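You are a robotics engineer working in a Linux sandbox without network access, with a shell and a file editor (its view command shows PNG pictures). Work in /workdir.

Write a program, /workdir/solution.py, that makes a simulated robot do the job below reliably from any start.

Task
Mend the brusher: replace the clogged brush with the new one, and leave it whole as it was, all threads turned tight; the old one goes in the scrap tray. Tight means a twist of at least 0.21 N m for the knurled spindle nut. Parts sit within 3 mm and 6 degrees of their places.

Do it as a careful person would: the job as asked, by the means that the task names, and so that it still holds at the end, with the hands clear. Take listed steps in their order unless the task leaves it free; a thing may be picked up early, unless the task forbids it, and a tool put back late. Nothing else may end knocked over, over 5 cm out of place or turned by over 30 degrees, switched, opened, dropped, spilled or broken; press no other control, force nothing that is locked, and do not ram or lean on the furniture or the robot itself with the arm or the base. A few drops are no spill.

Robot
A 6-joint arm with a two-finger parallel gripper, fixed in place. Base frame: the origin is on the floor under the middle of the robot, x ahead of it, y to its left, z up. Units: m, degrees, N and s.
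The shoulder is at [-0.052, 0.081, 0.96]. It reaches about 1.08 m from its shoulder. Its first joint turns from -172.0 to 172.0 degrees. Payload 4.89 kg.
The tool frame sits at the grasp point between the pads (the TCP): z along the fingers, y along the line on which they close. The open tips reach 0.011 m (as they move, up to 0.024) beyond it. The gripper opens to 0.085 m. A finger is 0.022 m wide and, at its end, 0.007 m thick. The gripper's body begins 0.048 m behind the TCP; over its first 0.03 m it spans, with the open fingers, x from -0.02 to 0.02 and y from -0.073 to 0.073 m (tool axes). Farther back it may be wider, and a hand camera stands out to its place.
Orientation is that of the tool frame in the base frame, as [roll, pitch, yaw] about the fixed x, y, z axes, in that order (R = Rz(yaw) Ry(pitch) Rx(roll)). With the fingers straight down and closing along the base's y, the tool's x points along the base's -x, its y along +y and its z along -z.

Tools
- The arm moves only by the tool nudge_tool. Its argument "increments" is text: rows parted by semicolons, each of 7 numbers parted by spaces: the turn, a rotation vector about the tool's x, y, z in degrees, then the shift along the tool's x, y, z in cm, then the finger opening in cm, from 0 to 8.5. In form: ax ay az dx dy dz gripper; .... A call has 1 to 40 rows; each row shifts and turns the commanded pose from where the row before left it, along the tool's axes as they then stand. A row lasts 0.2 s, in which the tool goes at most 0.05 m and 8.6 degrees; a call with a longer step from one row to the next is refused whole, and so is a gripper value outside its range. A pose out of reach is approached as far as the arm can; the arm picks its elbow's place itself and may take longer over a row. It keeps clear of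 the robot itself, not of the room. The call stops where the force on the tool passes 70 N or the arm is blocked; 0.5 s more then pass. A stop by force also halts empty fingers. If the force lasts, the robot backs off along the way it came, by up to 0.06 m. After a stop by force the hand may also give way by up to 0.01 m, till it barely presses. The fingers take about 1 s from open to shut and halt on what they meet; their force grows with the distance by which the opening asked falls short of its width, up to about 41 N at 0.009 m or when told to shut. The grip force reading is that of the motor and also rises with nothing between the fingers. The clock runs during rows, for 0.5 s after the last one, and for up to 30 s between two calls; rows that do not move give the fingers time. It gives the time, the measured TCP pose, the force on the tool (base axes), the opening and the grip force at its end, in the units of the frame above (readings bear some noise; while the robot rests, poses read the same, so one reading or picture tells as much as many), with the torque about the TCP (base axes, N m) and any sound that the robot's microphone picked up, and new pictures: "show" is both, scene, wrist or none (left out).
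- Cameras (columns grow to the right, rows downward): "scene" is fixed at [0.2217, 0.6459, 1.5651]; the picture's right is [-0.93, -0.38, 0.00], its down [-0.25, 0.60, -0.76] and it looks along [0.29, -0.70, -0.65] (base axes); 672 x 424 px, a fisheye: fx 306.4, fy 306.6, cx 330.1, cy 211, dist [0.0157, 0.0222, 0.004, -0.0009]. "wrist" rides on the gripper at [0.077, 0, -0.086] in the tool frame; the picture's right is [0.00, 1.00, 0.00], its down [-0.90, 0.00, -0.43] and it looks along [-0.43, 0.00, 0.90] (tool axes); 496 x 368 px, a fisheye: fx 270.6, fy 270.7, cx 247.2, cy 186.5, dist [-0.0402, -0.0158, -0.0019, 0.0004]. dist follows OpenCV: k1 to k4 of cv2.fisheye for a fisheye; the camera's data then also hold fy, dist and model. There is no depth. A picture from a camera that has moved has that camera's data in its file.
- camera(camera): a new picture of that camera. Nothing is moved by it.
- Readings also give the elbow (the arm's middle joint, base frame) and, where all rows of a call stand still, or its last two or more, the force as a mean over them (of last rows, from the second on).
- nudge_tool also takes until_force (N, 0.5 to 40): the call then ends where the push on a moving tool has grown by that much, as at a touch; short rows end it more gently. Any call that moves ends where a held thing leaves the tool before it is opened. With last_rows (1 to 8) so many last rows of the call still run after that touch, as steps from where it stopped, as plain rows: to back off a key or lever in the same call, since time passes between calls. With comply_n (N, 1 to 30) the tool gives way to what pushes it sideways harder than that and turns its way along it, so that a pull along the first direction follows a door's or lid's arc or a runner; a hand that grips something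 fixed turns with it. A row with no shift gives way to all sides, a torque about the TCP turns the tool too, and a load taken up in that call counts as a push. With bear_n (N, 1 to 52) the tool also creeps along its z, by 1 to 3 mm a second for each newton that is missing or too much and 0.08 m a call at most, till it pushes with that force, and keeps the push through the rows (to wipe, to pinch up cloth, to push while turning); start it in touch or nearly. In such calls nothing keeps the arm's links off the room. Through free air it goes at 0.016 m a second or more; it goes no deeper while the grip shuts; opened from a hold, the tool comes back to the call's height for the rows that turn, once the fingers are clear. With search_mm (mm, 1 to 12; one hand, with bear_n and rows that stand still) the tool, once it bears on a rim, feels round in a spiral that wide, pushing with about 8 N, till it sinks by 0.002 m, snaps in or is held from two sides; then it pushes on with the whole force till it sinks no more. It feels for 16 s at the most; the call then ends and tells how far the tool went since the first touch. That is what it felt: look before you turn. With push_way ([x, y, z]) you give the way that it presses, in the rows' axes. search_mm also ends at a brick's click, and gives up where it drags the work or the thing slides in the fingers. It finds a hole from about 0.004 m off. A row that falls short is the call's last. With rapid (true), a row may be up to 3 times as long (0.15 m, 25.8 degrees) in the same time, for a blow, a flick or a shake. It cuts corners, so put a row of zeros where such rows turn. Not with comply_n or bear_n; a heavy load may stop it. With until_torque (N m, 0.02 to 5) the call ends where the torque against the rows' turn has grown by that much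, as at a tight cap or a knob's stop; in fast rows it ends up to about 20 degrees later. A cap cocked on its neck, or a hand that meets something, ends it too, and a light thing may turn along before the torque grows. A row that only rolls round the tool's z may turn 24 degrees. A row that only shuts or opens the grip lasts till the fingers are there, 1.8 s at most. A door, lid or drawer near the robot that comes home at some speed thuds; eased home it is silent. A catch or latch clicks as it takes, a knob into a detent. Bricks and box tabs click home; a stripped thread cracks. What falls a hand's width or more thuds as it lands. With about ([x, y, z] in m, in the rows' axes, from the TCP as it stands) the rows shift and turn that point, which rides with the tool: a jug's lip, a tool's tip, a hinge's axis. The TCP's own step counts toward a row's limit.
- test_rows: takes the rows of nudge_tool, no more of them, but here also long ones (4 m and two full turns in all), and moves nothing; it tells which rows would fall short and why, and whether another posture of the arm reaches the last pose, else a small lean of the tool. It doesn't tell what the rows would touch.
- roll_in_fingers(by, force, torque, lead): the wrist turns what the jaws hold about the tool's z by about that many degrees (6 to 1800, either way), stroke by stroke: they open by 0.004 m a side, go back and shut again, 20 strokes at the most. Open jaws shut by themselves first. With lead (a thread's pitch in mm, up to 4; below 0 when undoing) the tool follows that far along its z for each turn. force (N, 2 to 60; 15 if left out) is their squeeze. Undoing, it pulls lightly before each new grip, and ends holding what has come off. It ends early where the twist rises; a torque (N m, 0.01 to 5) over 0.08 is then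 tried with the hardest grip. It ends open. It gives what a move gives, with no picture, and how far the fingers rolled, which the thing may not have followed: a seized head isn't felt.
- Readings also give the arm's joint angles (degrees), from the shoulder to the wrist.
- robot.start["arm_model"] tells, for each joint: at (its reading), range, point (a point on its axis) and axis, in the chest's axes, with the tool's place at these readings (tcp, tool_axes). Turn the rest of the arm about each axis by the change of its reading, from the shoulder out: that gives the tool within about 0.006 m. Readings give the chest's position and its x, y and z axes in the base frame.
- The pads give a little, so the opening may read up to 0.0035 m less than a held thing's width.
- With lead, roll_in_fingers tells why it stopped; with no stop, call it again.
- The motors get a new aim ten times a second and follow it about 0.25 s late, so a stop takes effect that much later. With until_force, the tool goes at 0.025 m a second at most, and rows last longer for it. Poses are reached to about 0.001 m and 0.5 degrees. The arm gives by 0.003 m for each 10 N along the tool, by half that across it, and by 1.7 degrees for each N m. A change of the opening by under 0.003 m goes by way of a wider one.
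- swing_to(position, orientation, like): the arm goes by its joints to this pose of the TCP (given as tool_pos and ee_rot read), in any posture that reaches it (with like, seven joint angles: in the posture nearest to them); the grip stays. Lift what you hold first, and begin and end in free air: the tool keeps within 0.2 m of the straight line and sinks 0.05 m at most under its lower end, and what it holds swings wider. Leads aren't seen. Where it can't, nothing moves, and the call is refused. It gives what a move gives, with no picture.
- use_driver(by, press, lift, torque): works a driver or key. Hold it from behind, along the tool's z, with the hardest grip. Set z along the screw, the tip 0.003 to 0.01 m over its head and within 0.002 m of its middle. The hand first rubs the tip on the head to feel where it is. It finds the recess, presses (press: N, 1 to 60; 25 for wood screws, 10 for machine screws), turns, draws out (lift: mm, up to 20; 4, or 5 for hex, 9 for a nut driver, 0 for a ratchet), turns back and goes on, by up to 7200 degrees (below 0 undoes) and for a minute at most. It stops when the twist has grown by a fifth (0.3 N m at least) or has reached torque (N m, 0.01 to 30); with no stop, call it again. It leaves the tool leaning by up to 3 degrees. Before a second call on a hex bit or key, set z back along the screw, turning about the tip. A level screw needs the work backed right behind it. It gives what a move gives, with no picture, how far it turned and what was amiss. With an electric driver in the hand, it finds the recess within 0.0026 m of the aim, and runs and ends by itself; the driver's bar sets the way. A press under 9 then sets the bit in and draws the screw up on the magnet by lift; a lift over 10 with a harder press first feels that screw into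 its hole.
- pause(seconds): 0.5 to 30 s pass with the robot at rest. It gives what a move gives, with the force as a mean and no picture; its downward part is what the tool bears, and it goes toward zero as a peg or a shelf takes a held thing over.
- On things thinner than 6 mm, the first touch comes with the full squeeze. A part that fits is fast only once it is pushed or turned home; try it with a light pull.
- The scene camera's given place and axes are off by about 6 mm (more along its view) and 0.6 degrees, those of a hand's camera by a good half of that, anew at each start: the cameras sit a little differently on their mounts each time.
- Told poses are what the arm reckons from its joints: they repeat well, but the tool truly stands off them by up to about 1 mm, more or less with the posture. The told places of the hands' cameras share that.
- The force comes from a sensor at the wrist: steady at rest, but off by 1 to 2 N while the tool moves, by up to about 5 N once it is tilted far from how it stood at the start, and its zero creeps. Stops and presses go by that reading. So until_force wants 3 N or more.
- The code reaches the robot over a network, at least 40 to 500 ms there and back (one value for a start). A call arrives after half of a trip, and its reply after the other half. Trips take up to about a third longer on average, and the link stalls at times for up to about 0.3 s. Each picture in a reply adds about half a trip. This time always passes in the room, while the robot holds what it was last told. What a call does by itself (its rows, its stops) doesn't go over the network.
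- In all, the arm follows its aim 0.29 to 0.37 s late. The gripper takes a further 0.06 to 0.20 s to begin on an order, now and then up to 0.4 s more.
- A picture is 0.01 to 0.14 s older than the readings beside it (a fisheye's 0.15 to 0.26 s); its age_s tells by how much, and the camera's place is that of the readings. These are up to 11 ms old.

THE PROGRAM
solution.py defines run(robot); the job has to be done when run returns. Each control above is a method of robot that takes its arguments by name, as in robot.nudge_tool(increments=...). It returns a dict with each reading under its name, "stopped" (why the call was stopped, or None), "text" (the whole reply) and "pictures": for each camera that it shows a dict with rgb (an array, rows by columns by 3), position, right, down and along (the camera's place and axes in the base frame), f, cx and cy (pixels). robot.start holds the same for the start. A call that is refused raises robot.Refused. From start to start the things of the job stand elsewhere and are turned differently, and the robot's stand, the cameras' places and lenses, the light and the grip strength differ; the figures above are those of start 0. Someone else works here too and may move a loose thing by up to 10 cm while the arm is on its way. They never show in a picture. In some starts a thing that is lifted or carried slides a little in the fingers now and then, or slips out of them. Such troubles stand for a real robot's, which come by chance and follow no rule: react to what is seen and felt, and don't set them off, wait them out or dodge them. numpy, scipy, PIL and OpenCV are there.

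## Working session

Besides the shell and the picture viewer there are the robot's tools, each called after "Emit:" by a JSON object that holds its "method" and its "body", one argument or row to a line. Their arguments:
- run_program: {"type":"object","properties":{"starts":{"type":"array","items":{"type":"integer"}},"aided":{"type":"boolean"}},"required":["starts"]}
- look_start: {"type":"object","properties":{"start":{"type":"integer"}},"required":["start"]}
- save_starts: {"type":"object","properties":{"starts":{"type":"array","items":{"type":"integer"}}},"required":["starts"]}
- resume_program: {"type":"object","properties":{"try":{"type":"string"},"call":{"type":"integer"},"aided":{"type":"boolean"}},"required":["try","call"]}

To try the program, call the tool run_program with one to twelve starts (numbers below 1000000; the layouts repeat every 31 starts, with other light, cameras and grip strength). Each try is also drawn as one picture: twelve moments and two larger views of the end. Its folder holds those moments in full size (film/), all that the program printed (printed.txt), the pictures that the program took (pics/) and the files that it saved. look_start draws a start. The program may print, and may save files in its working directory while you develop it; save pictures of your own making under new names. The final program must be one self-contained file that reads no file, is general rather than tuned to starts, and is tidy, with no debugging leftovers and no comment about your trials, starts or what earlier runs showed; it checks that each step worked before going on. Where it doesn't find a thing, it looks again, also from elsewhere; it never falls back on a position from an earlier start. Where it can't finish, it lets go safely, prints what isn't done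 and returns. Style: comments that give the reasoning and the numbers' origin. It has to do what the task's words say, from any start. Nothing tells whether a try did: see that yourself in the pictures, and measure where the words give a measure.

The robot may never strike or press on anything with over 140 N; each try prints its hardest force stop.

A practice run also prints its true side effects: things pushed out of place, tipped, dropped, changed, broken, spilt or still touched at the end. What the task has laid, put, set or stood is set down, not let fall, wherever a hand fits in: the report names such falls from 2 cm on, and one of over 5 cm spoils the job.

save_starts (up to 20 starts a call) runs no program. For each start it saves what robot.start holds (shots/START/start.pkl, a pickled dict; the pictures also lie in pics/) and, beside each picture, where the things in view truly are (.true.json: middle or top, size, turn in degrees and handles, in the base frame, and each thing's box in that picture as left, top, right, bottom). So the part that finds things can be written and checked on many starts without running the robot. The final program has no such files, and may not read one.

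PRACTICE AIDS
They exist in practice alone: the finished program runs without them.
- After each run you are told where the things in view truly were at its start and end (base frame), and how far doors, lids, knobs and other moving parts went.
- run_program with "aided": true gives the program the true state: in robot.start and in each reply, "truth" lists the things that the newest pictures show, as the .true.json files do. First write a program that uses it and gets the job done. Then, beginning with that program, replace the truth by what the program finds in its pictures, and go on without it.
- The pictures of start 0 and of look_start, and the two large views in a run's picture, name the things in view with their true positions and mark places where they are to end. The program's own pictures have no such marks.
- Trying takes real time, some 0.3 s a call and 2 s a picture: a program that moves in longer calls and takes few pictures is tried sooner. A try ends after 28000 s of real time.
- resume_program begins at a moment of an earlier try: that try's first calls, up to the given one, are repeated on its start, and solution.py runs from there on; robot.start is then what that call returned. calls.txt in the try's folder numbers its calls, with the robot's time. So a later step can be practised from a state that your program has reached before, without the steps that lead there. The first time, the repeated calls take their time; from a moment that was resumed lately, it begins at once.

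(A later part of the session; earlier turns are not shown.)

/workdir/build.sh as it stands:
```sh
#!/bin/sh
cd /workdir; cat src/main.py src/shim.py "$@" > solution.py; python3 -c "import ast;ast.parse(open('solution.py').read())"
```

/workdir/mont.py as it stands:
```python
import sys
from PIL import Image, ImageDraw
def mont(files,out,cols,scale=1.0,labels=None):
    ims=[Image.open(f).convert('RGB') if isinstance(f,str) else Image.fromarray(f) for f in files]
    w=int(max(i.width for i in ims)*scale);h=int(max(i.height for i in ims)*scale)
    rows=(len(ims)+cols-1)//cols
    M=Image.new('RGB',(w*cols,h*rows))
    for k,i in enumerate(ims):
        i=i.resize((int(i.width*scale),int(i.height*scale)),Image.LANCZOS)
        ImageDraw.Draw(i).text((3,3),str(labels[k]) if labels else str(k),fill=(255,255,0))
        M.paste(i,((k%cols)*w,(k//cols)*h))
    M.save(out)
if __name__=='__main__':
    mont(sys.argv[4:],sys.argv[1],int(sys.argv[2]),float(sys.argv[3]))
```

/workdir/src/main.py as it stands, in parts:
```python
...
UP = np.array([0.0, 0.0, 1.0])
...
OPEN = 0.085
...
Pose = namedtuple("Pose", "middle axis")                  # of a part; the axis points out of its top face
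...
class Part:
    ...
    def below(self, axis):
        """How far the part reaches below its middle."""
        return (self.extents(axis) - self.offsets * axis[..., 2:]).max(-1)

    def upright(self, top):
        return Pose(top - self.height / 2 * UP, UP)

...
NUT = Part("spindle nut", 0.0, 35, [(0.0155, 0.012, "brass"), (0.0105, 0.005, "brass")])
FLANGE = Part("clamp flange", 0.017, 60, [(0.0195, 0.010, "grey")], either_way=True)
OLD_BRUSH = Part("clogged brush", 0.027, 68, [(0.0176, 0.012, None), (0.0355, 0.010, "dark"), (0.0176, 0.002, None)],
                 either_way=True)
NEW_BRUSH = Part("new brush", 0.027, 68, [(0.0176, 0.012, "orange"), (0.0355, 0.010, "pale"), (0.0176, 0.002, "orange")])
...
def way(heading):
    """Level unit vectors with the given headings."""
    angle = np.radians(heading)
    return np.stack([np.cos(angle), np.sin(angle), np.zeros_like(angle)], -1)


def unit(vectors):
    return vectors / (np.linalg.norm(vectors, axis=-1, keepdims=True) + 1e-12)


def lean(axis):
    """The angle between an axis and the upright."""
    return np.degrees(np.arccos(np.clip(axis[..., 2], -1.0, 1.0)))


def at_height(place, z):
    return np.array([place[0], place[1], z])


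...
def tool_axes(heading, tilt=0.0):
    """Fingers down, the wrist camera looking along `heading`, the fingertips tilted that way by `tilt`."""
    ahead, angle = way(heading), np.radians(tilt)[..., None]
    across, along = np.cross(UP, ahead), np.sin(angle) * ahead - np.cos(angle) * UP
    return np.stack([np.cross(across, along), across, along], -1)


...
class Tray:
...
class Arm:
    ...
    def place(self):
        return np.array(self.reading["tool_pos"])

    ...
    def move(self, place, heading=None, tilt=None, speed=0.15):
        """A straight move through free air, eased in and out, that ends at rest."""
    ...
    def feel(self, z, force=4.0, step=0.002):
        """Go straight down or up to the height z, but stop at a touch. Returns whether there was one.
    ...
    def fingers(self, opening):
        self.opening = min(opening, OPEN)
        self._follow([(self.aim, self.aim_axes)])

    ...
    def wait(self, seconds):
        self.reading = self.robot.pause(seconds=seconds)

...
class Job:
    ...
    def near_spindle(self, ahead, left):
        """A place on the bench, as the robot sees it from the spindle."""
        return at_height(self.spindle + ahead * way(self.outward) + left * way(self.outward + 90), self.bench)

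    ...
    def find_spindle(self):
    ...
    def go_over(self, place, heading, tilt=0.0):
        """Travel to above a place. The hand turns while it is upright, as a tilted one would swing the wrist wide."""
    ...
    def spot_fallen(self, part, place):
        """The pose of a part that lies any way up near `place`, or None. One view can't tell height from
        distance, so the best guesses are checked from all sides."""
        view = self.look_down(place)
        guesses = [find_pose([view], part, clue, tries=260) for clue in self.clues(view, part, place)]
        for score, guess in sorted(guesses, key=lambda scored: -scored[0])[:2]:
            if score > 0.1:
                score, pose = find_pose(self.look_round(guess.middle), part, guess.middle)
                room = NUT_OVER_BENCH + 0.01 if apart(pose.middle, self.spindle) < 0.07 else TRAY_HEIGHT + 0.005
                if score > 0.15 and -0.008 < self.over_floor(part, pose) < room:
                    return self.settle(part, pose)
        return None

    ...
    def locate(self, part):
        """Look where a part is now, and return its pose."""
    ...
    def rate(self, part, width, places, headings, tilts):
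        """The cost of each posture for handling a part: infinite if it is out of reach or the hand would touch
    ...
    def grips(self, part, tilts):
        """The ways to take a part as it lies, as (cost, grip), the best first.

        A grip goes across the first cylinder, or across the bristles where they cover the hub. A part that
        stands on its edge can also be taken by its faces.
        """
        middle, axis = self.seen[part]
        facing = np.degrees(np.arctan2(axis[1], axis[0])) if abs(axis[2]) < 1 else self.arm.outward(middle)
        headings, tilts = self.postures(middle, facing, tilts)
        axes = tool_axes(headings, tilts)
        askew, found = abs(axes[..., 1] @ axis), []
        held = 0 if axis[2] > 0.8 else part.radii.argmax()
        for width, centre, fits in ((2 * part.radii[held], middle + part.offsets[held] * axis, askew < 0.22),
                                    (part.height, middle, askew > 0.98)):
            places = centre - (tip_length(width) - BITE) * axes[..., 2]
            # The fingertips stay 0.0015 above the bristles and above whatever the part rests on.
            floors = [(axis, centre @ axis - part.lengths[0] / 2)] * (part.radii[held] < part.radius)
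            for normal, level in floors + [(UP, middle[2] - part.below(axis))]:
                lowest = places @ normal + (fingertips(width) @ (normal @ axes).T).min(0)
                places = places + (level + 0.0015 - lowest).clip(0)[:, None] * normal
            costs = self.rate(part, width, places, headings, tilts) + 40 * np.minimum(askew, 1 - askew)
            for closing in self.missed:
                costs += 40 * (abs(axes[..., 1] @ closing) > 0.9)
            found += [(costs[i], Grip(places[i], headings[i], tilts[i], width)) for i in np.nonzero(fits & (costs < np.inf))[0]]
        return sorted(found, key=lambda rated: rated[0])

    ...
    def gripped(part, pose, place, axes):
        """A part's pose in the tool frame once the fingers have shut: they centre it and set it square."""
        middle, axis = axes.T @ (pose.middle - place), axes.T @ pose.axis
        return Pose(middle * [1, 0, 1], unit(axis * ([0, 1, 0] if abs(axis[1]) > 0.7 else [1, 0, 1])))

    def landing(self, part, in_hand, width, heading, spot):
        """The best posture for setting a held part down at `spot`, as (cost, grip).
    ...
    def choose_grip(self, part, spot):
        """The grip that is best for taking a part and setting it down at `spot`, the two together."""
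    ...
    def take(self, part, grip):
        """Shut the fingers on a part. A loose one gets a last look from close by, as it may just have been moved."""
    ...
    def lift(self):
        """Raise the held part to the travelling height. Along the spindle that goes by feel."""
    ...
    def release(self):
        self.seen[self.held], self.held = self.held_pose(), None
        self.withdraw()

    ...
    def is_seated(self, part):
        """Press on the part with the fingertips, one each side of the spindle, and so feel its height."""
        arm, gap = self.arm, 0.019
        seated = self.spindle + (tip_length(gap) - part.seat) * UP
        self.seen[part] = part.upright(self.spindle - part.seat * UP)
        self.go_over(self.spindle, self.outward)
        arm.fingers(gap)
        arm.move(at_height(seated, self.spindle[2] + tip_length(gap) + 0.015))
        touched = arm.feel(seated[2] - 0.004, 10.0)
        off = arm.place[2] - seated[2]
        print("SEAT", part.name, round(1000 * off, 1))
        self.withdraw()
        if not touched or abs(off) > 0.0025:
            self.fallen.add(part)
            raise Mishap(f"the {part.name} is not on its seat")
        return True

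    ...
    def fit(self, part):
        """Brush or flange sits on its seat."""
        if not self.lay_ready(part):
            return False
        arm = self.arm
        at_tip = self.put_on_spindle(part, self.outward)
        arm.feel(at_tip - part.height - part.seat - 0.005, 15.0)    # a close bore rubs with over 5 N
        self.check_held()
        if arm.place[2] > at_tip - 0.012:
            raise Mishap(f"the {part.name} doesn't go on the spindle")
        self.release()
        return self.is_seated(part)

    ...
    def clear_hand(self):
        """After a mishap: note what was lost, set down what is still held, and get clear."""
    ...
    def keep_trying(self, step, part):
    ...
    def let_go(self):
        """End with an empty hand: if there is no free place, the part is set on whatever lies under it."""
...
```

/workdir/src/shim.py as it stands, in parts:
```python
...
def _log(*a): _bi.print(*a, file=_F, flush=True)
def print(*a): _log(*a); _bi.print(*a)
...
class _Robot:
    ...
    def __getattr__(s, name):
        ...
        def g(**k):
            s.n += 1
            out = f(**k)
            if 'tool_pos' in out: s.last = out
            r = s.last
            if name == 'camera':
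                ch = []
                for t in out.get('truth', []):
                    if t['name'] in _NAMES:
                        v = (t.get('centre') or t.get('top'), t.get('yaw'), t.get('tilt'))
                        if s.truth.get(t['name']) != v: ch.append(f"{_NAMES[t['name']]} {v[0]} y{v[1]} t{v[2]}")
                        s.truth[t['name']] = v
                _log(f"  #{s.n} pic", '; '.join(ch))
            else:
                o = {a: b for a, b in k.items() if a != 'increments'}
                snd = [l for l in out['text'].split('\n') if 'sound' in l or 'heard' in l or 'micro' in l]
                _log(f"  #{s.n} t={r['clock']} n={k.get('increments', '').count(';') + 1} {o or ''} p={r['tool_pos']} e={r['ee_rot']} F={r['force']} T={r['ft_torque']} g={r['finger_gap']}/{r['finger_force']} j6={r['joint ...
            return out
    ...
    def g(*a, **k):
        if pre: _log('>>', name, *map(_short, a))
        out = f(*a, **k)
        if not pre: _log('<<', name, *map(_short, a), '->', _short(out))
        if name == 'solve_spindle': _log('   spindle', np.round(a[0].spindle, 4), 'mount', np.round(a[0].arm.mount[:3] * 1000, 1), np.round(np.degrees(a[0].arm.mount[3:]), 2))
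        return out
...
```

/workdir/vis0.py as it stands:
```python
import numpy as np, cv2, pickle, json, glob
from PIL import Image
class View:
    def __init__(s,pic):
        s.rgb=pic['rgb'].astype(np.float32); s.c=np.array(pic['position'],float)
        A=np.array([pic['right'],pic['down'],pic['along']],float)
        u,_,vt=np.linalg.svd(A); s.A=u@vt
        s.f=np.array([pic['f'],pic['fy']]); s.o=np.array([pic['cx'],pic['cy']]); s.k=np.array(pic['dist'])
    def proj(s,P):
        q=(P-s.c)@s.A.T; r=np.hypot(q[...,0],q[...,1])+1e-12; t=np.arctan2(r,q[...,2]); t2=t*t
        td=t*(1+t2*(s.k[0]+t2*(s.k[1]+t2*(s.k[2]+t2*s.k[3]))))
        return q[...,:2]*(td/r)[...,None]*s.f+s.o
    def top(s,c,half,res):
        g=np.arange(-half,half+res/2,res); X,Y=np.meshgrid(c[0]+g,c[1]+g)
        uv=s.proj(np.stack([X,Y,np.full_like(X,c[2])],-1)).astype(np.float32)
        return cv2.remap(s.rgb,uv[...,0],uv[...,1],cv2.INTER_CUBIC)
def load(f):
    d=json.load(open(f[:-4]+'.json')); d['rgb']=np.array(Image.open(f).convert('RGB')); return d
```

```bash
cd /workdir && python3 - <<'EOF'
s=open('/workdir/src/main.py').read()
s=s.replace('''            floors = [(axis, centre @ axis - part.lengths[0] / 2)] * (part.radii[held] < part.radius)
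''','''            floors = [(axis, centre @ axis - part.lengths[0] / 2)] if part.radii[held] < part.radius else []
''')
open('/workdir/src/main.py','w').write(s)
EOF
cat > tmp/t11.py <<'EOF'
from replay import *
import time
def job(st):
    class R: start=pickle.load(open(f'/workdir/shots/{st}/start.pkl','rb'))
    j=Job(R); return j
j=job(2); j.spindle=np.array([0.741,0.458,0.8825]); j.tray=Tray(np.array([0.578,0.554,0.74]),-28)
base={p:p.upright(j.spindle-p.seat*UP) for p in (NUT,FLANGE,OLD_BRUSH)}
spot=j.near_spindle(-0.12,-0.07)
def sim(part,xy,axis,z=0):
    j.seen=dict(base); axis=unit(np.array(axis,float))
    pose=Pose(np.array([*xy,j.bench+z+part.below(axis)]),axis); out=[]
    for k in range(5):
        j.seen[part]=pose
        t=time.time()
        try: g=j.choose_grip(part,spot)
        except Mishap as e: out.append('NO GRIP'); break
        ih=j.gripped(part,pose,g.place,tool_axes(g.heading,g.tilt)); c,l=j.landing(part,ih,g.width,g.heading,spot)
        ax=tool_axes(l.heading,l.tilt)@ih.axis
        out.append(f"[h{g.heading-j.outward:.0f} t{g.tilt:.0f} z{1000*(g.place[2]-j.bench):.0f} w{g.width*1000:.0f} -> h{l.heading-j.outward:.0f} t{l.tilt:.0f} z{1000*(l.place[2]-j.bench):.0f} a{lean(ax):.0f} c{c:.0f} {time.time()-t:.1f}s]")
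        a=lean(ax)
        if part.either_way: a=min(a,180-a)
        if a<=part.rights: break
        ax=-UP if a>120 else unit(ax*[1,1,0])
        pose=Pose(spot+part.below(ax)*UP,ax)
    print(part.name,np.round(xy,2),np.round(axis,2),*out)
for p in (NUT,FLANGE,OLD_BRUSH):
    j.seen={q:base[q] for q in base if q.seat>=p.seat}; t=time.time(); print(j.choose_grip(p,spot),time.time()-t)
o=j.outward
for part in (NUT,FLANGE,NEW_BRUSH):
    for xy in (j.near_spindle(-0.12,0)[:2], j.near_spindle(0.0,-0.1)[:2], j.near_spindle(0.1,-0.25)[:2]):
        for axis in (UP,-UP,way(o),-way(o),way(o+90),UP+0.2*way(o+60)):
            if part is FLANGE and axis[2]<0: continue
            sim(part,xy,axis)
EOF
cd tmp && python3 t11.py | cut -c1-260
```

```text
Grip(place=array([0.741     , 0.458     , 0.89212629]), heading=np.float64(24.531193525832013), tilt=np.float64(0.0), width=np.float64(0.031)) 0.03896307945251465
Grip(place=array([0.741     , 0.458     , 0.87972825]), heading=np.float64(24.531193525832013), tilt=np.float64(0.0), width=np.float64(0.039)) 0.02814340591430664
Grip(place=array([0.741     , 0.458     , 0.86819246]), heading=np.float64(24.531193525832013), tilt=np.float64(0.0), width=np.float64(0.0352)) 0.0244290828704834
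spindle nut [0.63 0.41] [0. 0. 1.] [h5 t0 z27 w31 -> h-6 t0 z27 a0 c0 0.1s]
spindle nut [0.63 0.41] [-0. -0. -1.] [h5 t25 z28 w31 -> h-51 t-60 z24 a95 c141 1.4s] [h-51 t35 z28 w31 -> h-66 t-55 z23 a0 c18 2.6s]
spindle nut [0.63 0.41] [0.91 0.42 0.  ] [h0 t-15 z31 w31 -> h-6 t48 z25 a28 c42 1.0s]
spindle nut [0.63 0.41] [-0.91 -0.42 -0.  ] [h0 t35 z28 w31 -> h-66 t-55 z23 a0 c20 0.9s]
spindle nut [0.63 0.41] [-0.42  0.91  0.  ] [h-90 t52 z25 w31 -> h-81 t-38 z25 a0 c13 0.4s]
spindle nut [0.63 0.41] [0.02 0.2  0.98] [h30 t-8 z28 w31 -> h24 t2 z27 a0 c2 0.6s]
spindle nut [0.78 0.37] [0. 0. 1.] [h95 t0 z27 w31 -> h84 t0 z27 a0 c2 0.2s]
spindle nut [0.78 0.37] [-0. -0. -1.] [h50 t25 z28 w31 -> h-51 t-60 z24 a95 c142 1.3s] [h-51 t35 z28 w31 -> h-66 t-55 z23 a0 c18 2.5s]
spindle nut [0.78 0.37] [0.91 0.42 0.  ] [h90 t0 z32 w17 -> h-96 t0 z32 a90 c117 0.1s] [h-6 t35 z28 w31 -> h-66 t-55 z23 a0 c19 1.0s]
spindle nut [0.78 0.37] [-0.91 -0.42 -0.  ] [h90 t0 z32 w17 -> h84 t0 z32 a90 c112 0.1s] [h-6 t35 z28 w31 -> h-66 t-55 z23 a0 c19 1.1s]
spindle nut [0.78 0.37] [-0.42  0.91  0.  ] [h90 t-8 z31 w31 -> h84 t50 z25 a33 c52 1.3s]
spindle nut [0.78 0.37] [0.02 0.2  0.98] [h90 t0 z28 w31 -> h84 t10 z26 a0 c5 0.8s]
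spindle nut [0.94 0.27] [0. 0. 1.] [h-10 t8 z26 w31 -> h-6 t8 z26 a0 c2 0.2s]
spindle nut [0.94 0.27] [-0. -0. -1.] [h-10 t25 z28 w31 -> h-51 t-60 z24 a95 c140 1.2s] [h-51 t35 z28 w31 -> h-66 t-55 z23 a0 c18 2.6s]
spindle nut [0.94 0.27] [0.91 0.42 0.  ] [h-0 t8 z31 w31 -> h-156 t2 z32 a95 c124 0.6s] [h24 t35 z28 w31 -> h-66 t-55 z23 a0 c20 1.8s]
spindle nut [0.94 0.27] [-0.91 -0.42 -0.  ] [h-0 t35 z28 w31 -> h-66 t-55 z23 a0 c20 0.6s]
spindle nut [0.94 0.27] [-0.42  0.91  0.  ] [h-0 t8 z32 w17 -> h84 t0 z32 a90 c114 0.1s] [h-6 t35 z28 w31 -> h-66 t-55 z23 a0 c19 1.1s]
spindle nut [0.94 0.27] [0.02 0.2  0.98] [h-30 t8 z28 w31 -> h-21 t8 z26 a0 c3 1.1s]
clamp flange [0.63 0.41] [0. 0. 1.] [h-10 t0 z24 w39 -> h-6 t0 z24 a0 c0 0.1s]
clamp flange [0.63 0.41] [0.91 0.42 0.  ] [h0 t35 z32 w39 -> h-66 t-55 z22 a180 c20 1.0s]
clamp flange [0.63 0.41] [-0.91 -0.42 -0.  ] [h0 t35 z32 w39 -> h-66 t-55 z22 a0 c20 0.9s]
clamp flange [0.63 0.41] [-0.42  0.91  0.  ] [h-90 t-60 z27 w39 -> h-51 t30 z25 a180 c11 0.4s]
clamp flange [0.63 0.41] [0.02 0.2  0.98] [h30 t-5 z25 w39 -> h24 t5 z24 a0 c2 0.6s]
clamp flange [0.78 0.37] [0. 0. 1.] [h95 t0 z24 w39 -> h84 t0 z24 a0 c2 0.2s]
clamp flange [0.78 0.37] [0.91 0.42 0.  ] [h90 t0 z36 w10 -> h-96 t0 z36 a90 c117 0.1s] [h-6 t35 z32 w39 -> h-66 t-55 z22 a0 c19 1.1s]
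clamp flange [0.78 0.37] [-0.91 -0.42 -0.  ] [h90 t0 z36 w10 -> h84 t0 z36 a90 c112 0.2s] [h-6 t35 z32 w39 -> h-66 t-55 z22 a0 c19 1.1s]
clamp flange [0.78 0.37] [-0.42  0.91  0.  ] [h-90 t-58 z27 w39 -> h-51 t32 z25 a180 c12 1.5s]
clamp flange [0.78 0.37] [0.02 0.2  0.98] [h90 t0 z24 w39 -> h84 t10 z24 a0 c5 0.9s]
clamp flange [0.94 0.27] [0. 0. 1.] [h-10 t8 z25 w39 -> h-6 t8 z25 a0 c2 0.2s]
clamp flange [0.94 0.27] [0.91 0.42 0.  ] [h-0 t35 z32 w39 -> h-66 t-55 z22 a180 c20 0.6s]
clamp flange [0.94 0.27] [-0.91 -0.42 -0.  ] [h-0 t35 z32 w39 -> h-66 t-55 z22 a0 c20 0.6s]
clamp flange [0.94 0.27] [-0.42  0.91  0.  ] [h-0 t8 z36 w10 -> h84 t0 z36 a90 c114 0.1s] [h-6 t35 z32 w39 -> h-66 t-55 z22 a0 c19 1.1s]
clamp flange [0.94 0.27] [0.02 0.2  0.98] [h-30 t8 z25 w39 -> h-21 t8 z24 a0 c3 1.2s]
new brush [0.63 0.41] [0. 0. 1.] [h-10 t0 z37 w35 -> h-6 t0 z37 a0 c0 0.2s]
new brush [0.63 0.41] [-0. -0. -1.] [h-130 t-60 z21 w71 -> h-51 t55 z39 a65 c85 1.5s]
new brush [0.63 0.41] [0.91 0.42 0.  ] [h0 t-15 z43 w71 -> h-6 t48 z26 a28 c42 1.2s]
new brush [0.63 0.41] [-0.91 -0.42 -0.  ] [h0 t32 z42 w71 -> h-66 t-58 z18 a0 c20 1.1s]
new brush [0.63 0.41] [-0.42  0.91  0.  ] [h-90 t30 z42 w71 -> h-81 t-60 z17 a0 c20 1.3s]
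new brush [0.63 0.41] [0.02 0.2  0.98] [h30 t-8 z44 w35 -> h24 t2 z39 a0 c2 0.7s]
new brush [0.78 0.37] [0. 0. 1.] [h80 t0 z37 w35 -> h69 t0 z37 a0 c2 0.2s]
new brush [0.78 0.37] [-0. -0. -1.] [h-85 t-60 z21 w71 -> h-51 t55 z39 a65 c84 1.3s]
new brush [0.78 0.37] [0.91 0.42 0.  ] [h90 t0 z52 w24 -> h-96 t0 z52 a90 c117 0.1s] [h-6 t32 z42 w71 -> h-66 t-58 z18 a0 c20 1.1s]
new brush [0.78 0.37] [-0.91 -0.42 -0.  ] [h90 t0 z52 w24 -> h84 t0 z52 a90 c112 0.1s] [h-6 t32 z42 w71 -> h-66 t-58 z18 a0 c20 1.2s]
new brush [0.78 0.37] [-0.42  0.91  0.  ] [h90 t-5 z43 w71 -> h84 t50 z29 a35 c52 1.6s]
new brush [0.78 0.37] [0.02 0.2  0.98] [h75 t0 z44 w35 -> h69 t10 z40 a1 c6 0.7s]
new brush [0.94 0.27] [0. 0. 1.] [h-10 t8 z38 w35 -> h-6 t8 z38 a0 c2 0.2s]
new brush [0.94 0.27] [-0. -0. -1.] [h-130 t-60 z21 w71 -> h-51 t55 z39 a65 c85 1.2s]
new brush [0.94 0.27] [0.91 0.42 0.  ] [h-0 t8 z43 w71 -> h-6 t52 z33 a45 c62 0.7s]
new brush [0.94 0.27] [-0.91 -0.42 -0.  ] [h-0 t32 z42 w71 -> h-66 t-58 z18 a0 c20 0.6s]
new brush [0.94 0.27] [-0.42  0.91  0.  ] [h-0 t8 z52 w24 -> h84 t0 z52 a90 c114 0.1s] [h-6 t32 z42 w71 -> h-66 t-58 z18 a0 c20 1.2s]
new brush [0.94 0.27] [0.02 0.2  0.98] [h-15 t8 z47 w35 -> h-6 t10 z43 a0 c4 1.2s]
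```

```bash
cd /workdir && ./build.sh
```

```text
(no output)
```

Emit:
{"method": "run_program", "body": {
  "starts": [0,2],
  "aided": true
}}

```text
start 0: the program ran to its end; ended at 918 s after 457 calls; force stops 0; side effects: none; picture: runs/022_start0/film.png
truly, at the start (base frame, m): new brush middle [0.773, 0.413, 0.752], turned -49.0 degrees; clamp flange middle [0.67, 0.458, 0.861], turned -45.0 degrees; knurled spindle nut middle [0.67, 0.458, 0.874], turned -45.0 degrees; clogged brush middle [0.67, 0.458, 0.844], turned -45.0 degrees; scrap tray top [0.565, 0.684, 0.744], turned -6.0 degrees; blue plug middle [0.246, 0.671, 0.747], turned -45.0 degrees
truly, at the end (base frame, m): knurled spindle nut middle [0.548, 0.529, 0.748], turned 175.0 degrees; clogged brush middle [0.565, 0.684, 0.756], turned -27.0 degrees; scrap tray top [0.565, 0.684, 0.744], turned -6.0 degrees; scrap tray middle [0.565, 0.684, 0.755], turned -6.0 degrees; leaflet middle [0.843, 0.76, 0.873], turned -44.0 degrees; red plug middle [0.302, 0.784, 0.747], turned -45.0 degrees; yellow plug middle [0.302, 0.727, 0.747], turned -45.0 degrees; green plug middle [0.246, 0.727, 0.747], turned -45.0 degrees; air line chart middle [0.372, 1.164, 0.873], turned -45.0 degrees; blue plug middle [0.246, 0.671, 0.747], turned -45.0 degrees
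Trying again: the new brush is no longer where it was.
INHAND new brush [-0.4  0.  -0. ]
SEAT new brush 0.3
Trying again: the new brush is not on its seat.
INHAND new brush [ 0.   0.1 -0. ]
SEAT new brush 0.1
Trying again: the new brush is not on its seat.
Trying again: stopped in row 16: the held thing left the tool; the commanded pose is now the measured one.
INHAND new brush [-0.7  0.1  0. ]
SEAT new brush 0.0
Trying again: the new brush is not on its seat.
INHAND new brush [-0.7  0.1 -0. ]
SEAT new brush 0.2
INHAND clamp flange [-0.2  0.1 -0. ]
SEAT clamp flange 0.3
Trying again: the clamp flange is not on its seat.
Trying again: the fingers missed the clamp flange.
Stopped: -0.3 is not a number from 0 to 8.5. Not done: fit the flange; screw the nut on tight; see that the clogged brush is still in the tray.
END clock 918.2 calls 457

start 2: the program ran to its end; ended at 1431 s after 735 calls; force stops 0; side effects: none; picture: runs/022_start2/film.png
truly, at the start (base frame, m): new brush middle [0.767, 0.323, 0.752], turned 1.0 degrees; clamp flange middle [0.741, 0.458, 0.861], turned -45.0 degrees; clogged brush middle [0.741, 0.458, 0.844], turned -45.0 degrees; scrap tray top [0.578, 0.554, 0.744], turned -28.0 degrees
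truly, at the end (base frame, m): new brush middle [0.731, 0.309, 0.752], turned -57.0 degrees; clamp flange middle [0.589, 0.417, 0.745], turned -46.0 degrees; knurled spindle nut middle [0.649, 0.368, 0.748], turned 105.0 degrees; clogged brush middle [0.58, 0.554, 0.756], turned -38.0 degrees; scrap tray top [0.578, 0.554, 0.744], turned -28.0 degrees; scrap tray middle [0.578, 0.554, 0.755], turned -28.0 degrees; leaflet middle [0.906, 0.646, 0.873], turned -41.0 degrees
Trying again: stopped in row 16: the held thing left the tool; the commanded pose is now the measured one.
INHAND new brush [0.9 0.1 0. ]
SEAT new brush -0.0
Trying again: the new brush is not on its seat.
INHAND new brush [ 0.9 -0.1 -0. ]
SEAT new brush 0.1
Trying again: the new brush is not on its seat.
Trying again: stopped in row 9: the held thing left the tool; the commanded pose is now the measured one.
INHAND new brush [ 0.2 -0.1 -0. ]
SEAT new brush 0.1
Trying again: the new brush is not on its seat.
INHAND new brush [ 0.6 -0.   0. ]
SEAT new brush 0.1
Trying again: the new brush is not on its seat.
INHAND new brush [ 1. -0.  0.]
SEAT new brush 0.2
Trying again: the new brush is not on its seat.
INHAND new brush [ 0.5 -0.1  0. ]
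SEAT new brush 0.2
Trying again: the new brush is not on its seat.
INHAND new brush [0.7 0.  0. ]
SEAT new brush -0.0
Trying again: the new brush is not on its seat.
INHAND new brush [ 1.1 -0.1  0. ]
Trying again: stopped in row 8: the held thing left the tool; the commanded pose is now the measured one.
Trying again: stopped in row 8: the held thing left the tool; the commanded pose is now the measured one.
Stopped: too many mishaps with the new brush. Not done: fit the new brush; fit the flange; screw the nut on tight; see that the clogged brush is still in the tray.
END clock 1430.5 calls 735
```

```bash
cd /workdir && grep -n -m1 -B14 -A32 "^SEAT" runs/022_start0/log.txt | cut -c1-230; echo ......; grep -n -A45 "SEAT clamp" runs/022_start0/log.txt | grep -v "^[0-9]*-  #.* t=" | cut -c1-200
```

```text
235-  #158 t=307.2 n=11  p=[0.7588, 0.3475, 0.9436] e=[180.0, -0.2, -178.4] F=[-0.2, 0.2, -0.1] T=[-0.04, -0.04, -0.03] g=0.0359/41.0 j6=14.9  
236-  #159 t=309.4 n=7  p=[0.67, 0.4597, 0.9433] e=[179.9, -0.1, -153.3] F=[-0.9, 0.1, 0.0] T=[-0.01, -0.15, 0.02] g=0.0359/40.8 j6=0.2  
237-  #160 t=310.9 n=3  p=[0.6698, 0.4583, 0.9365] e=[179.9, -0.1, -153.3] F=[-0.4, -0.4, 0.0] T=[0.04, -0.05, 0.01] g=0.0359/40.6 j6=0.1  
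238-  #161 t=312.4 n=3  p=[0.6696, 0.4586, 0.9333] e=[179.9, -0.1, -153.3] F=[-0.5, 0.1, 0.2] T=[0.0, -0.08, 0.0] g=0.0359/40.6 j6=0.1  
239-  #162 t=315.0 n=9 {'until_force': 5.0} p=[0.6699, 0.4586, 0.9159] e=[179.9, -0.1, -153.3] F=[-0.6, 0.5, 0.0] T=[-0.09, -0.07, 0.0] g=0.0359/40.5 j6=0.1  
240-  #163 t=321.0 n=26 {'until_force': 15.0} p=[0.6703, 0.4587, 0.8698] e=[180.0, -0.1, -153.3] F=[-2.1, -1.0, 11.2] T=[-0.14, 0.12, 0.0] g=0.0359/40.9 j6=0.2  
241-  #164 t=322.7 n=1  p=[0.6702, 0.4587, 0.8698] e=[179.9, 0.0, -153.3] F=[-0.4, -0.1, -0.3] T=[0.01, -0.07, 0.0] g=0.0516/0.1 j6=0.1  
242-  #165 t=324.8 n=6  p=[0.6698, 0.4585, 0.9424] e=[179.9, 0.0, -153.3] F=[-1.2, -0.7, -0.2] T=[0.1, -0.17, -0.03] g=0.0516/0.2 j6=0.1  
243-  #166 t=326.4 n=1  p=[0.6697, 0.4586, 0.9424] e=[-179.6, -0.1, -153.3] F=[-1.0, -0.3, -0.3] T=[0.03, -0.14, -0.02] g=0.0853/0.1 j6=0.3  
244->> is_seated  new brush
245-  #167 t=327.9 n=3  p=[0.671, 0.459, 0.9424] e=[-179.6, -0.1, -153.3] F=[-1.6, -0.4, -0.2] T=[0.06, -0.24, -0.03] g=0.0853/0.2 j6=0.3  
246-  #168 t=329.9 n=1  p=[0.671, 0.459, 0.9424] e=[-179.6, -0.1, -153.0] F=[-1.2, -0.3, -0.1] T=[0.04, -0.19, -0.02] g=0.0189/0.2 j6=-0.1  
247-  #169 t=331.3 n=3  p=[0.6698, 0.4587, 0.9229] e=[179.9, 0.0, -153.0] F=[-0.5, 0.5, 0.0] T=[-0.09, -0.07, 0.0] g=0.0189/0.2 j6=-0.2  
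248-  #170 t=337.0 n=24 {'until_force': 10.0} p=[0.6701, 0.4587, 0.8808] e=[180.0, 0.1, -153.0] F=[-2.5, -1.2, 7.6] T=[-0.02, -0.05, -0.02] g=0.0189/0.1 j6=-0.2  
249:SEAT new brush 0.3
250-  #171 t=339.0 n=1  p=[0.6701, 0.4587, 0.8808] e=[180.0, 0.0, -153.0] F=[-0.2, 0.2, 0.2] T=[-0.05, -0.05, -0.02] g=0.0508/0.0 j6=-0.2  
251-  #172 t=341.1 n=6  p=[0.67, 0.4588, 0.9435] e=[180.0, 0.0, -153.0] F=[-0.6, 0.3, 0.0] T=[-0.06, -0.09, 0.0] g=0.0508/0.1 j6=-0.2  
252-  #173 t=342.5 n=1  p=[0.6701, 0.4589, 0.9435] e=[180.0, 0.0, -153.0] F=[-0.6, -0.2, -0.3] T=[0.01, -0.08, 0.0] g=0.0848/0.1 j6=-0.2  
253-Trying again: the new brush is not on its seat.
254->> clear_hand 
255-  #174 t=345.2 n=1 {'seconds': 2.0} p=[0.6701, 0.4589, 0.9435] e=[180.0, 0.0, -153.0] F=[-0.6, -0.1, -0.4] T=[0.01, -0.09, 0.0] g=0.0848/0.1 j6=-0.2  
256-  #175 t=346.9 n=1  p=[0.6701, 0.4588, 0.9435] e=[180.0, 0.0, -153.0] F=[-0.7, 0.2, -0.3] T=[-0.04, -0.11, 0.0] g=0.0508/0.1 j6=-0.2  
257-  #176 t=348.5 n=1  p=[0.6701, 0.4588, 0.9435] e=[180.0, 0.0, -153.0] F=[-0.5, 0.2, -0.5] T=[-0.04, -0.09, 0.0] g=0.0848/0.0 j6=-0.2  
258->> fit  new brush
259->> lay_ready  new brush
260->> spot_fallen  new brush [0.6703 0.4588 0.844 ]
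261-  #177 t=350.0 n=3  p=[0.6701, 0.4588, 0.9435] e=[180.0, 0.0, -153.0] F=[-0.3, 0.4, -0.7] T=[-0.07, -0.06, 0.0] g=0.0848/0.0 j6=-0.2  
262-  #178 pic new [0.67, 0.458, 0.844] y-26.0 t0; tray [0.565, 0.684, 0.744] y-6.0 tNone; tray [0.565, 0.684, 0.755] y-6.0 t0
263-   pose 1 new brush 0.29 [0.6686 0.4579 0.8471] [ 0.04 -0.01  1.  ] 2
264-   pose 1 new brush 0.19 [0.6635 0.4578 0.8561] [-0.22  0.18 -0.96] 164
265-   pose 1 new brush 0.08 [0.6526 0.4588 0.8899] [-0.17  0.64 -0.75] 138
266->> look_round  [0.6686 0.4579 0.8471]
267-  #179 t=355.8 n=4  p=[0.6418, 0.4445, 0.943] e=[-180.0, 0.0, -152.9] F=[-0.1, 0.0, 0.7] T=[0.02, -0.01, -0.02] g=0.0848/0.1 j6=-0.2  
268-  #180 t=357.0 n=2  p=[0.6418, 0.4445, 0.9429] e=[-180.0, 0.0, -153.5] F=[-0.4, 0.3, 0.5] T=[-0.02, -0.04, -0.03] g=0.0848/0.1 j6=0.3  
269-  #181 t=358.2 n=1 {'seconds': 0.5} p=[0.6418, 0.4445, 0.943] e=[180.0, 0.0, -153.4] F=[-0.5, 0.8, 0.4] T=[-0.09, -0.05, -0.02] g=0.0848/0.0 j6=0.3  
270-  #182 pic tray [0.565, 0.684, 0.744] y-6.0 tNone; tray [0.565, 0.684, 0.755] y-6.0 t0
271-  #183 t=360.2 n=4  p=[0.6922, 0.4391, 0.9432] e=[-180.0, -0.1, -153.5] F=[-0.8, 0.1, 0.1] T=[-0.01, -0.1, -0.01] g=0.0848/0.0 j6=-1.8  
272-  #184 t=362.2 n=6  p=[0.6922, 0.4392, 0.9427] e=[179.9, -0.1, -38.1] F=[-0.2, 0.4, 0.4] T=[-0.05, -0.04, -0.01] g=0.0848/0.1 j6=-117.1  
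273-  #185 t=363.4 n=1 {'seconds': 0.5} p=[0.6924, 0.4391, 0.9428] e=[179.9, -0.1, -38.3] F=[-0.3, 0.1, 0.3] T=[-0.02, -0.05, 0.0] g=0.0848/0.1 j6=-117.0  
274-  #186 pic tray [0.565, 0.684, 0.744] y-6.0 tNone; tray [0.565, 0.684, 0.755] y-6.0 t0
275-  #187 t=365.4 n=4  p=[0.6682, 0.488, 0.9424] e=[179.9, -0.1, -38.3] F=[-0.2, 0.4, 0.3] T=[-0.04, -0.05, -0.02] g=0.0848/0.0 j6=-112.9  
276-  #188 t=368.4 n=11  p=[0.6679, 0.4882, 0.9423] e=[179.9, 0.0, 92.0] F=[-0.5, -0.2, -0.4] T=[0.0, -0.07, 0.0] g=0.0848/0.0 j6=116.9  
277-  #189 t=369.6 n=1 {'seconds': 0.5} p=[0.6679, 0.4881, 0.9424] e=[179.9, 0.0, 92.1] F=[-0.2, 0.2, 0.0] T=[-0.04, -0.02, -0.01] g=0.0848/0.1 j6=116.8  
278-  #190 pic tray [0.565, 0.684, 0.744] y-6.0 tNone; tray [0.565, 0.684, 0.755] y-6.0 t0
279-   pose 3 new brush 0.25 [0.6699 0.4588 0.8435] [0.04 0.01 1.  ] 2
280-<< spot_fallen  new brush [0.6703 0.4588 0.844 ] -> ([0.6703 0.4588 0.8435],[0. 0. 1.])
281-<< locate  new brush -> ([0.6703 0.4588 0.8435],[0. 0. 1.])
......
575:SEAT clamp flange 0.3
579-Trying again: the clamp flange is not on its seat.
580->> clear_hand 
584->> fit  clamp flange
585->> lay_ready  clamp flange
586->> spot_fallen  clamp flange [0.6703 0.4588 0.861 ]
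588-  #401 pic fl [0.67, 0.458, 0.861] y-45.0 t0; tray [0.565, 0.684, 0.744] y-6.0 tNone; tray [0.565, 0.684, 0.755] y-6.0 t0
589-   pose 1 clamp flange 0.12 [0.5538 0.5231 0.7413] [-0.07  0.19 -0.98] 168
590-   pose 1 clamp flange 0.45 [0.5572 0.606  0.7551] [-0.07 -0.85 -0.53] 122
591-   pose 1 clamp flange 0.38 [0.6425 0.6296 0.755 ] [-0.99  0.12 -0.08] 95
592-   pose 1 clamp flange 0.21 [0.5657 0.5071 0.7529] [-0.14  0.95  0.27] 74
593-   pose 1 clamp flange 0.22 [0.7202 0.4864 0.7655] [-0.15  0.61 -0.78] 141
594-   pose 1 clamp flange 0.32 [0.6772 0.4615 0.8484] [-0.24 -0.18  0.96] 17
595-   pose 1 clamp flange 0.40 [0.6707 0.4593 0.8611] [ 0.08 -0.04 -1.  ] 175
596-   pose 1 clamp flange 0.21 [0.6646 0.4576 0.8843] [ 0.28  0.64 -0.71] 135
597-   pose 1 clamp flange 0.50 [0.7025 0.7052 0.7521] [0.45 0.53 0.72] 44
598-   pose 1 clamp flange 0.22 [0.6588 0.4734 0.7487] [-0.98  0.02 -0.19] 101
599-   pose 1 clamp flange 0.18 [0.6489 0.4668 0.8493] [ 0.89 -0.41  0.2 ] 79
600-   pose 1 clamp flange 0.23 [0.6433 0.4688 0.8674] [-0.62  0.79 -0.02] 91
601-   pose 1 clamp flange 0.18 [0.6365 0.4518 0.8883] [-0.95  0.13 -0.27] 106
602-   pose 1 clamp flange 0.26 [0.6851 0.5022 0.757 ] [ 0.6  -0.8  -0.01] 91
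603->> look_round  [0.7025 0.7052 0.7521]
607-  #405 pic tray [0.565, 0.684, 0.744] y-6.0 tNone; tray [0.565, 0.684, 0.755] y-6.0 t0
611-  #409 pic tray [0.565, 0.684, 0.744] y-6.0 tNone; tray [0.565, 0.684, 0.755] y-6.0 t0
615-  #413 pic tray [0.565, 0.684, 0.744] y-6.0 tNone; tray [0.565, 0.684, 0.755] y-6.0 t0
616-   pose 3 clamp flange 0.23 [0.7132 0.7053 0.7563] [0.62 0.74 0.27] 74
617-<< spot_fallen  clamp flange [0.6703 0.4588 0.861 ] -> ([0.7132 0.7053 0.7602],[0.6163 0.739  0.2722])
618-<< locate  clamp flange -> ([0.7132 0.7053 0.7602],[0.6163 0.739  0.2722])
620-  #415 pic tray [0.565, 0.684, 0.744] y-6.0 tNone; tray [0.565, 0.684, 0.755] y-6.0 t0
```

```bash
cd /workdir && python3 - <<'EOF'
s=open('/workdir/src/main.py').read()
s=s.replace("touched = arm.feel(seated[2] - 0.004, 10.0)","touched = arm.feel(seated[2] - 0.01, 10.0)")
s=s.replace("arm.feel(at_tip - part.height - part.seat - 0.005, 15.0)","arm.feel(at_tip - part.height - part.seat - 0.01, 15.0)")
s=s.replace("self.opening = min(opening, OPEN)","self.opening = np.clip(opening, 0.0, OPEN)")
s=s.replace('''        for score, guess in sorted(guesses, key=lambda scored: -scored[0])[:2]:
''','''        for score, guess in sorted(guesses, key=lambda scored: -scored[0] * (1 + (part is FLANGE) * abs(scored[1].axis[2])))[:3]:
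''').replace("if score > 0.15 and -0.008","if score > (0.3 if part is FLANGE else 0.12) and -0.008")
open('/workdir/src/main.py','w').write(s)
s=open('/workdir/src/shim.py').read()
s=s.replace("if t['name'] in _NAMES:","if t['name'] in _NAMES and 'centre' in t:")
open('/workdir/src/shim.py','w').write(s)
EOF
cat > tmp/juggle.py <<'EOF'

def _run(robot, ROUNDS=9):
    job = Job(robot); arm = job.arm
    job.find_spindle()
    rng = np.random.default_rng(int(1e6 * job.spindle[0]) % 10000)
    for step, part in ((job.look_over, NEW_BRUSH), (job.lay_ready, NUT), (job.lay_ready, FLANGE), (job.scrap, OLD_BRUSH)):
        job.keep_trying(step, part)
    parts = [NUT, FLANGE, NEW_BRUSH, FLANGE, NUT, NEW_BRUSH, OLD_BRUSH]
    for k in range(ROUNDS):
        if not parts: break
        part = parts[k % len(parts)]
        try:
            job.locate(part)
            job.take(part, job.grips(part, [0.0])[0][1]); job.lift()
            while True:
                spot = job.near_spindle(rng.uniform(-0.11, 0.04), rng.uniform(-0.2, 0.12))
                z = job.bench + rng.uniform(0.07, 0.2); tilt = rng.uniform(-55, 55); heading = job.outward + rng.uniform(-150, 150)
                if job.rate(part, 0.085, at_height(spot, z - 0.03)[None], np.array([heading]), np.array([tilt]))[0] < 30: break
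            job.go_over(spot, heading, tilt); arm.move(at_height(spot, z), heading, tilt)
            _log('DROP', part.name, np.round(spot, 3), round(z, 3), round(tilt))
            arm.fingers(OPEN); job.fallen.add(part); job.release(); arm.wait(2.0)
        except Mishap as m:
            print('mishap in drop', m); job.clear_hand()
        try:
            n0 = robot.n
            job.keep_trying(job.scrap if part is OLD_BRUSH else job.lay_ready, part)
            _log('READY', part.name, robot.n - n0)
        except GaveUp as g:
            print('GAVE UP', g); job.let_go(); parts = [p for p in parts if p is not part]; job.seen.pop(part, None)
EOF
./build.sh tmp/juggle.py; cat > tmp/j.sh <<'EOF'
#!/bin/sh
# condensed log
grep -v "^  #.* t=\|pic *$\|pose 1 \|<< find_\|solve_sp\|   spindle \|look_round\|>> lay_ready\|<< locate\|free_spot\|>> take\|>> set_down\|>> spot_fallen\|pulls_free" /workdir/runs/$1/log.txt | sed 's/spindle nut/nut/; s/clamp flange/fl/; s/new brush/new/; s/clogged brush/old/; s/  */ /g' | cut -c1-${2:-170}
EOF
chmod +x tmp/j.sh
```

```text
(no output)
```

Emit:
{"method": "run_program", "body": {
  "starts": [1,3,6],
  "aided": true
}}

```text
start 1: the program ran to its end; ended at 2181 s after 1212 calls; force stops 0; side effects: none; picture: runs/023_start1/film.png
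truly, at the start (base frame, m): new brush middle [0.846, 0.306, 0.752], turned 73.0 degrees; clamp flange middle [0.776, 0.423, 0.861], turned -45.0 degrees; knurled spindle nut middle [0.776, 0.423, 0.874], turned -45.0 degrees; clogged brush middle [0.776, 0.423, 0.844], turned -45.0 degrees; scrap tray top [0.689, 0.578, 0.744], turned -65.0 degrees
truly, at the end (base frame, m): new brush middle [0.935, 0.258, 0.752], turned -151.0 degrees; clamp flange middle [0.864, 0.442, 0.75], turned -95.0 degrees; knurled spindle nut middle [0.637, 0.401, 0.748], turned -44.0 degrees; clogged brush middle [0.689, 0.576, 0.756], turned -147.0 degrees; scrap tray top [0.688, 0.581, 0.744], turned -66.0 degrees; scrap tray middle [0.688, 0.581, 0.755], turned -66.0 degrees; leaflet middle [0.965, 0.661, 0.873], turned -28.0 degrees
Trying again: the fingers missed the clamp flange.
Trying again: the clamp flange sticks on the spindle.
Trying again: the clamp flange sticks on the spindle.
Trying again: the clamp flange sticks on the spindle.
Trying again: the clamp flange sticks on the spindle.
Trying again: the clamp flange sticks on the spindle.
Trying again: the clamp flange sticks on the spindle.
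Trying again: the clamp flange sticks on the spindle.
Trying again: the clamp flange sticks on the spindle.
Trying again: the clamp flange sticks on the spindle.
Trying again: the clamp flange sticks on the spindle.
Trying again: the clamp flange sticks on the spindle.
Trying again: the clamp flange sticks on the spindle.
Trying again: the clamp flange sticks on the spindle.
Trying again: the clamp flange sticks on the spindle.
Trying again: the clamp flange sticks on the spindle.
GAVE UP too many mishaps with the clamp flange
CRASH Traceback (most recent call last):
  File "solution.py", line 1358, in run
    try: _run(r); print('END clock', r.last['clock'], 'calls', r.n)
         ~~~~^^^
  File "solution.py", line 1373, in _run
    job.take(part, job.grips(part, [0.0])[0][1]); job.lift()
                   ~~~~~~~~~~~~~~~~~~~~~~^^^
IndexError: list index out of range

start 3: the program ran to its end; ended at 1598 s after 696 calls; force stops 0; side effects: none; picture: runs/023_start3/film.png
truly, at the start (base frame, m): new brush middle [0.882, 0.322, 0.752], turned -84.0 degrees; clamp flange middle [0.741, 0.387, 0.861], turned -45.0 degrees; knurled spindle nut middle [0.741, 0.387, 0.874], turned -45.0 degrees; clogged brush middle [0.741, 0.387, 0.844], turned -45.0 degrees; scrap tray top [0.563, 0.507, 0.744], turned -62.0 degrees; blue plug middle [0.317, 0.6, 0.747], turned -45.0 degrees; green plug middle [0.317, 0.656, 0.747], turned -45.0 degrees; yellow plug middle [0.373, 0.656, 0.747], turned -45.0 degrees; red plug middle [0.373, 0.713, 0.747], turned -45.0 degrees; scrap tray middle [0.563, 0.507, 0.755], turned -62.0 degrees
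truly, at the end (base frame, m): new brush middle [0.594, 0.359, 0.752], turned 57.0 degrees; clamp flange middle [0.811, 0.314, 0.745], turned 119.0 degrees; knurled spindle nut middle [0.743, 0.203, 0.748], turned 103.0 degrees; clogged brush middle [0.562, 0.502, 0.756], turned 39.0 degrees; scrap tray top [0.559, 0.508, 0.744], turned -62.0 degrees; leaflet middle [0.974, 0.521, 0.873], turned -52.0 degrees; scrap tray middle [0.559, 0.508, 0.755], turned -62.0 degrees
Trying again: the fingers missed the new brush.
Trying again: the fingers missed the new brush.
Trying again: stopped in row 10: the held thing left the tool; the commanded pose is now the measured one.
END clock 1596.7 calls 696

start 6: the program ran to its end; ended at 1380 s after 721 calls; force stops 0; side effects: bm nut on the floor; picture: runs/023_start6/film.png
truly, at the start (base frame, m): new brush middle [0.883, 0.308, 0.752], turned -70.0 degrees; clamp flange middle [0.776, 0.423, 0.861], turned -45.0 degrees; knurled spindle nut middle [0.776, 0.423, 0.874], turned -45.0 degrees; clogged brush middle [0.776, 0.423, 0.844], turned -45.0 degrees; scrap tray top [0.579, 0.522, 0.744], turned -62.0 degrees
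truly, at the end (base frame, m): new brush middle [0.652, 0.331, 0.752], turned -43.0 degrees; clamp flange middle [0.874, 0.303, 0.745], turned 173.0 degrees; knurled spindle nut middle [0.657, 0.113, 0.008], turned 22.0 degrees; clogged brush middle [0.577, 0.517, 0.756], turned -108.0 degrees; scrap tray top [0.577, 0.522, 0.744], turned -63.0 degrees; scrap tray middle [0.577, 0.522, 0.755], turned -63.0 degrees; leaflet middle [0.979, 0.583, 0.873], turned -56.0 degrees
GAVE UP the spindle nut was not found
END clock 1379.8 calls 721
```

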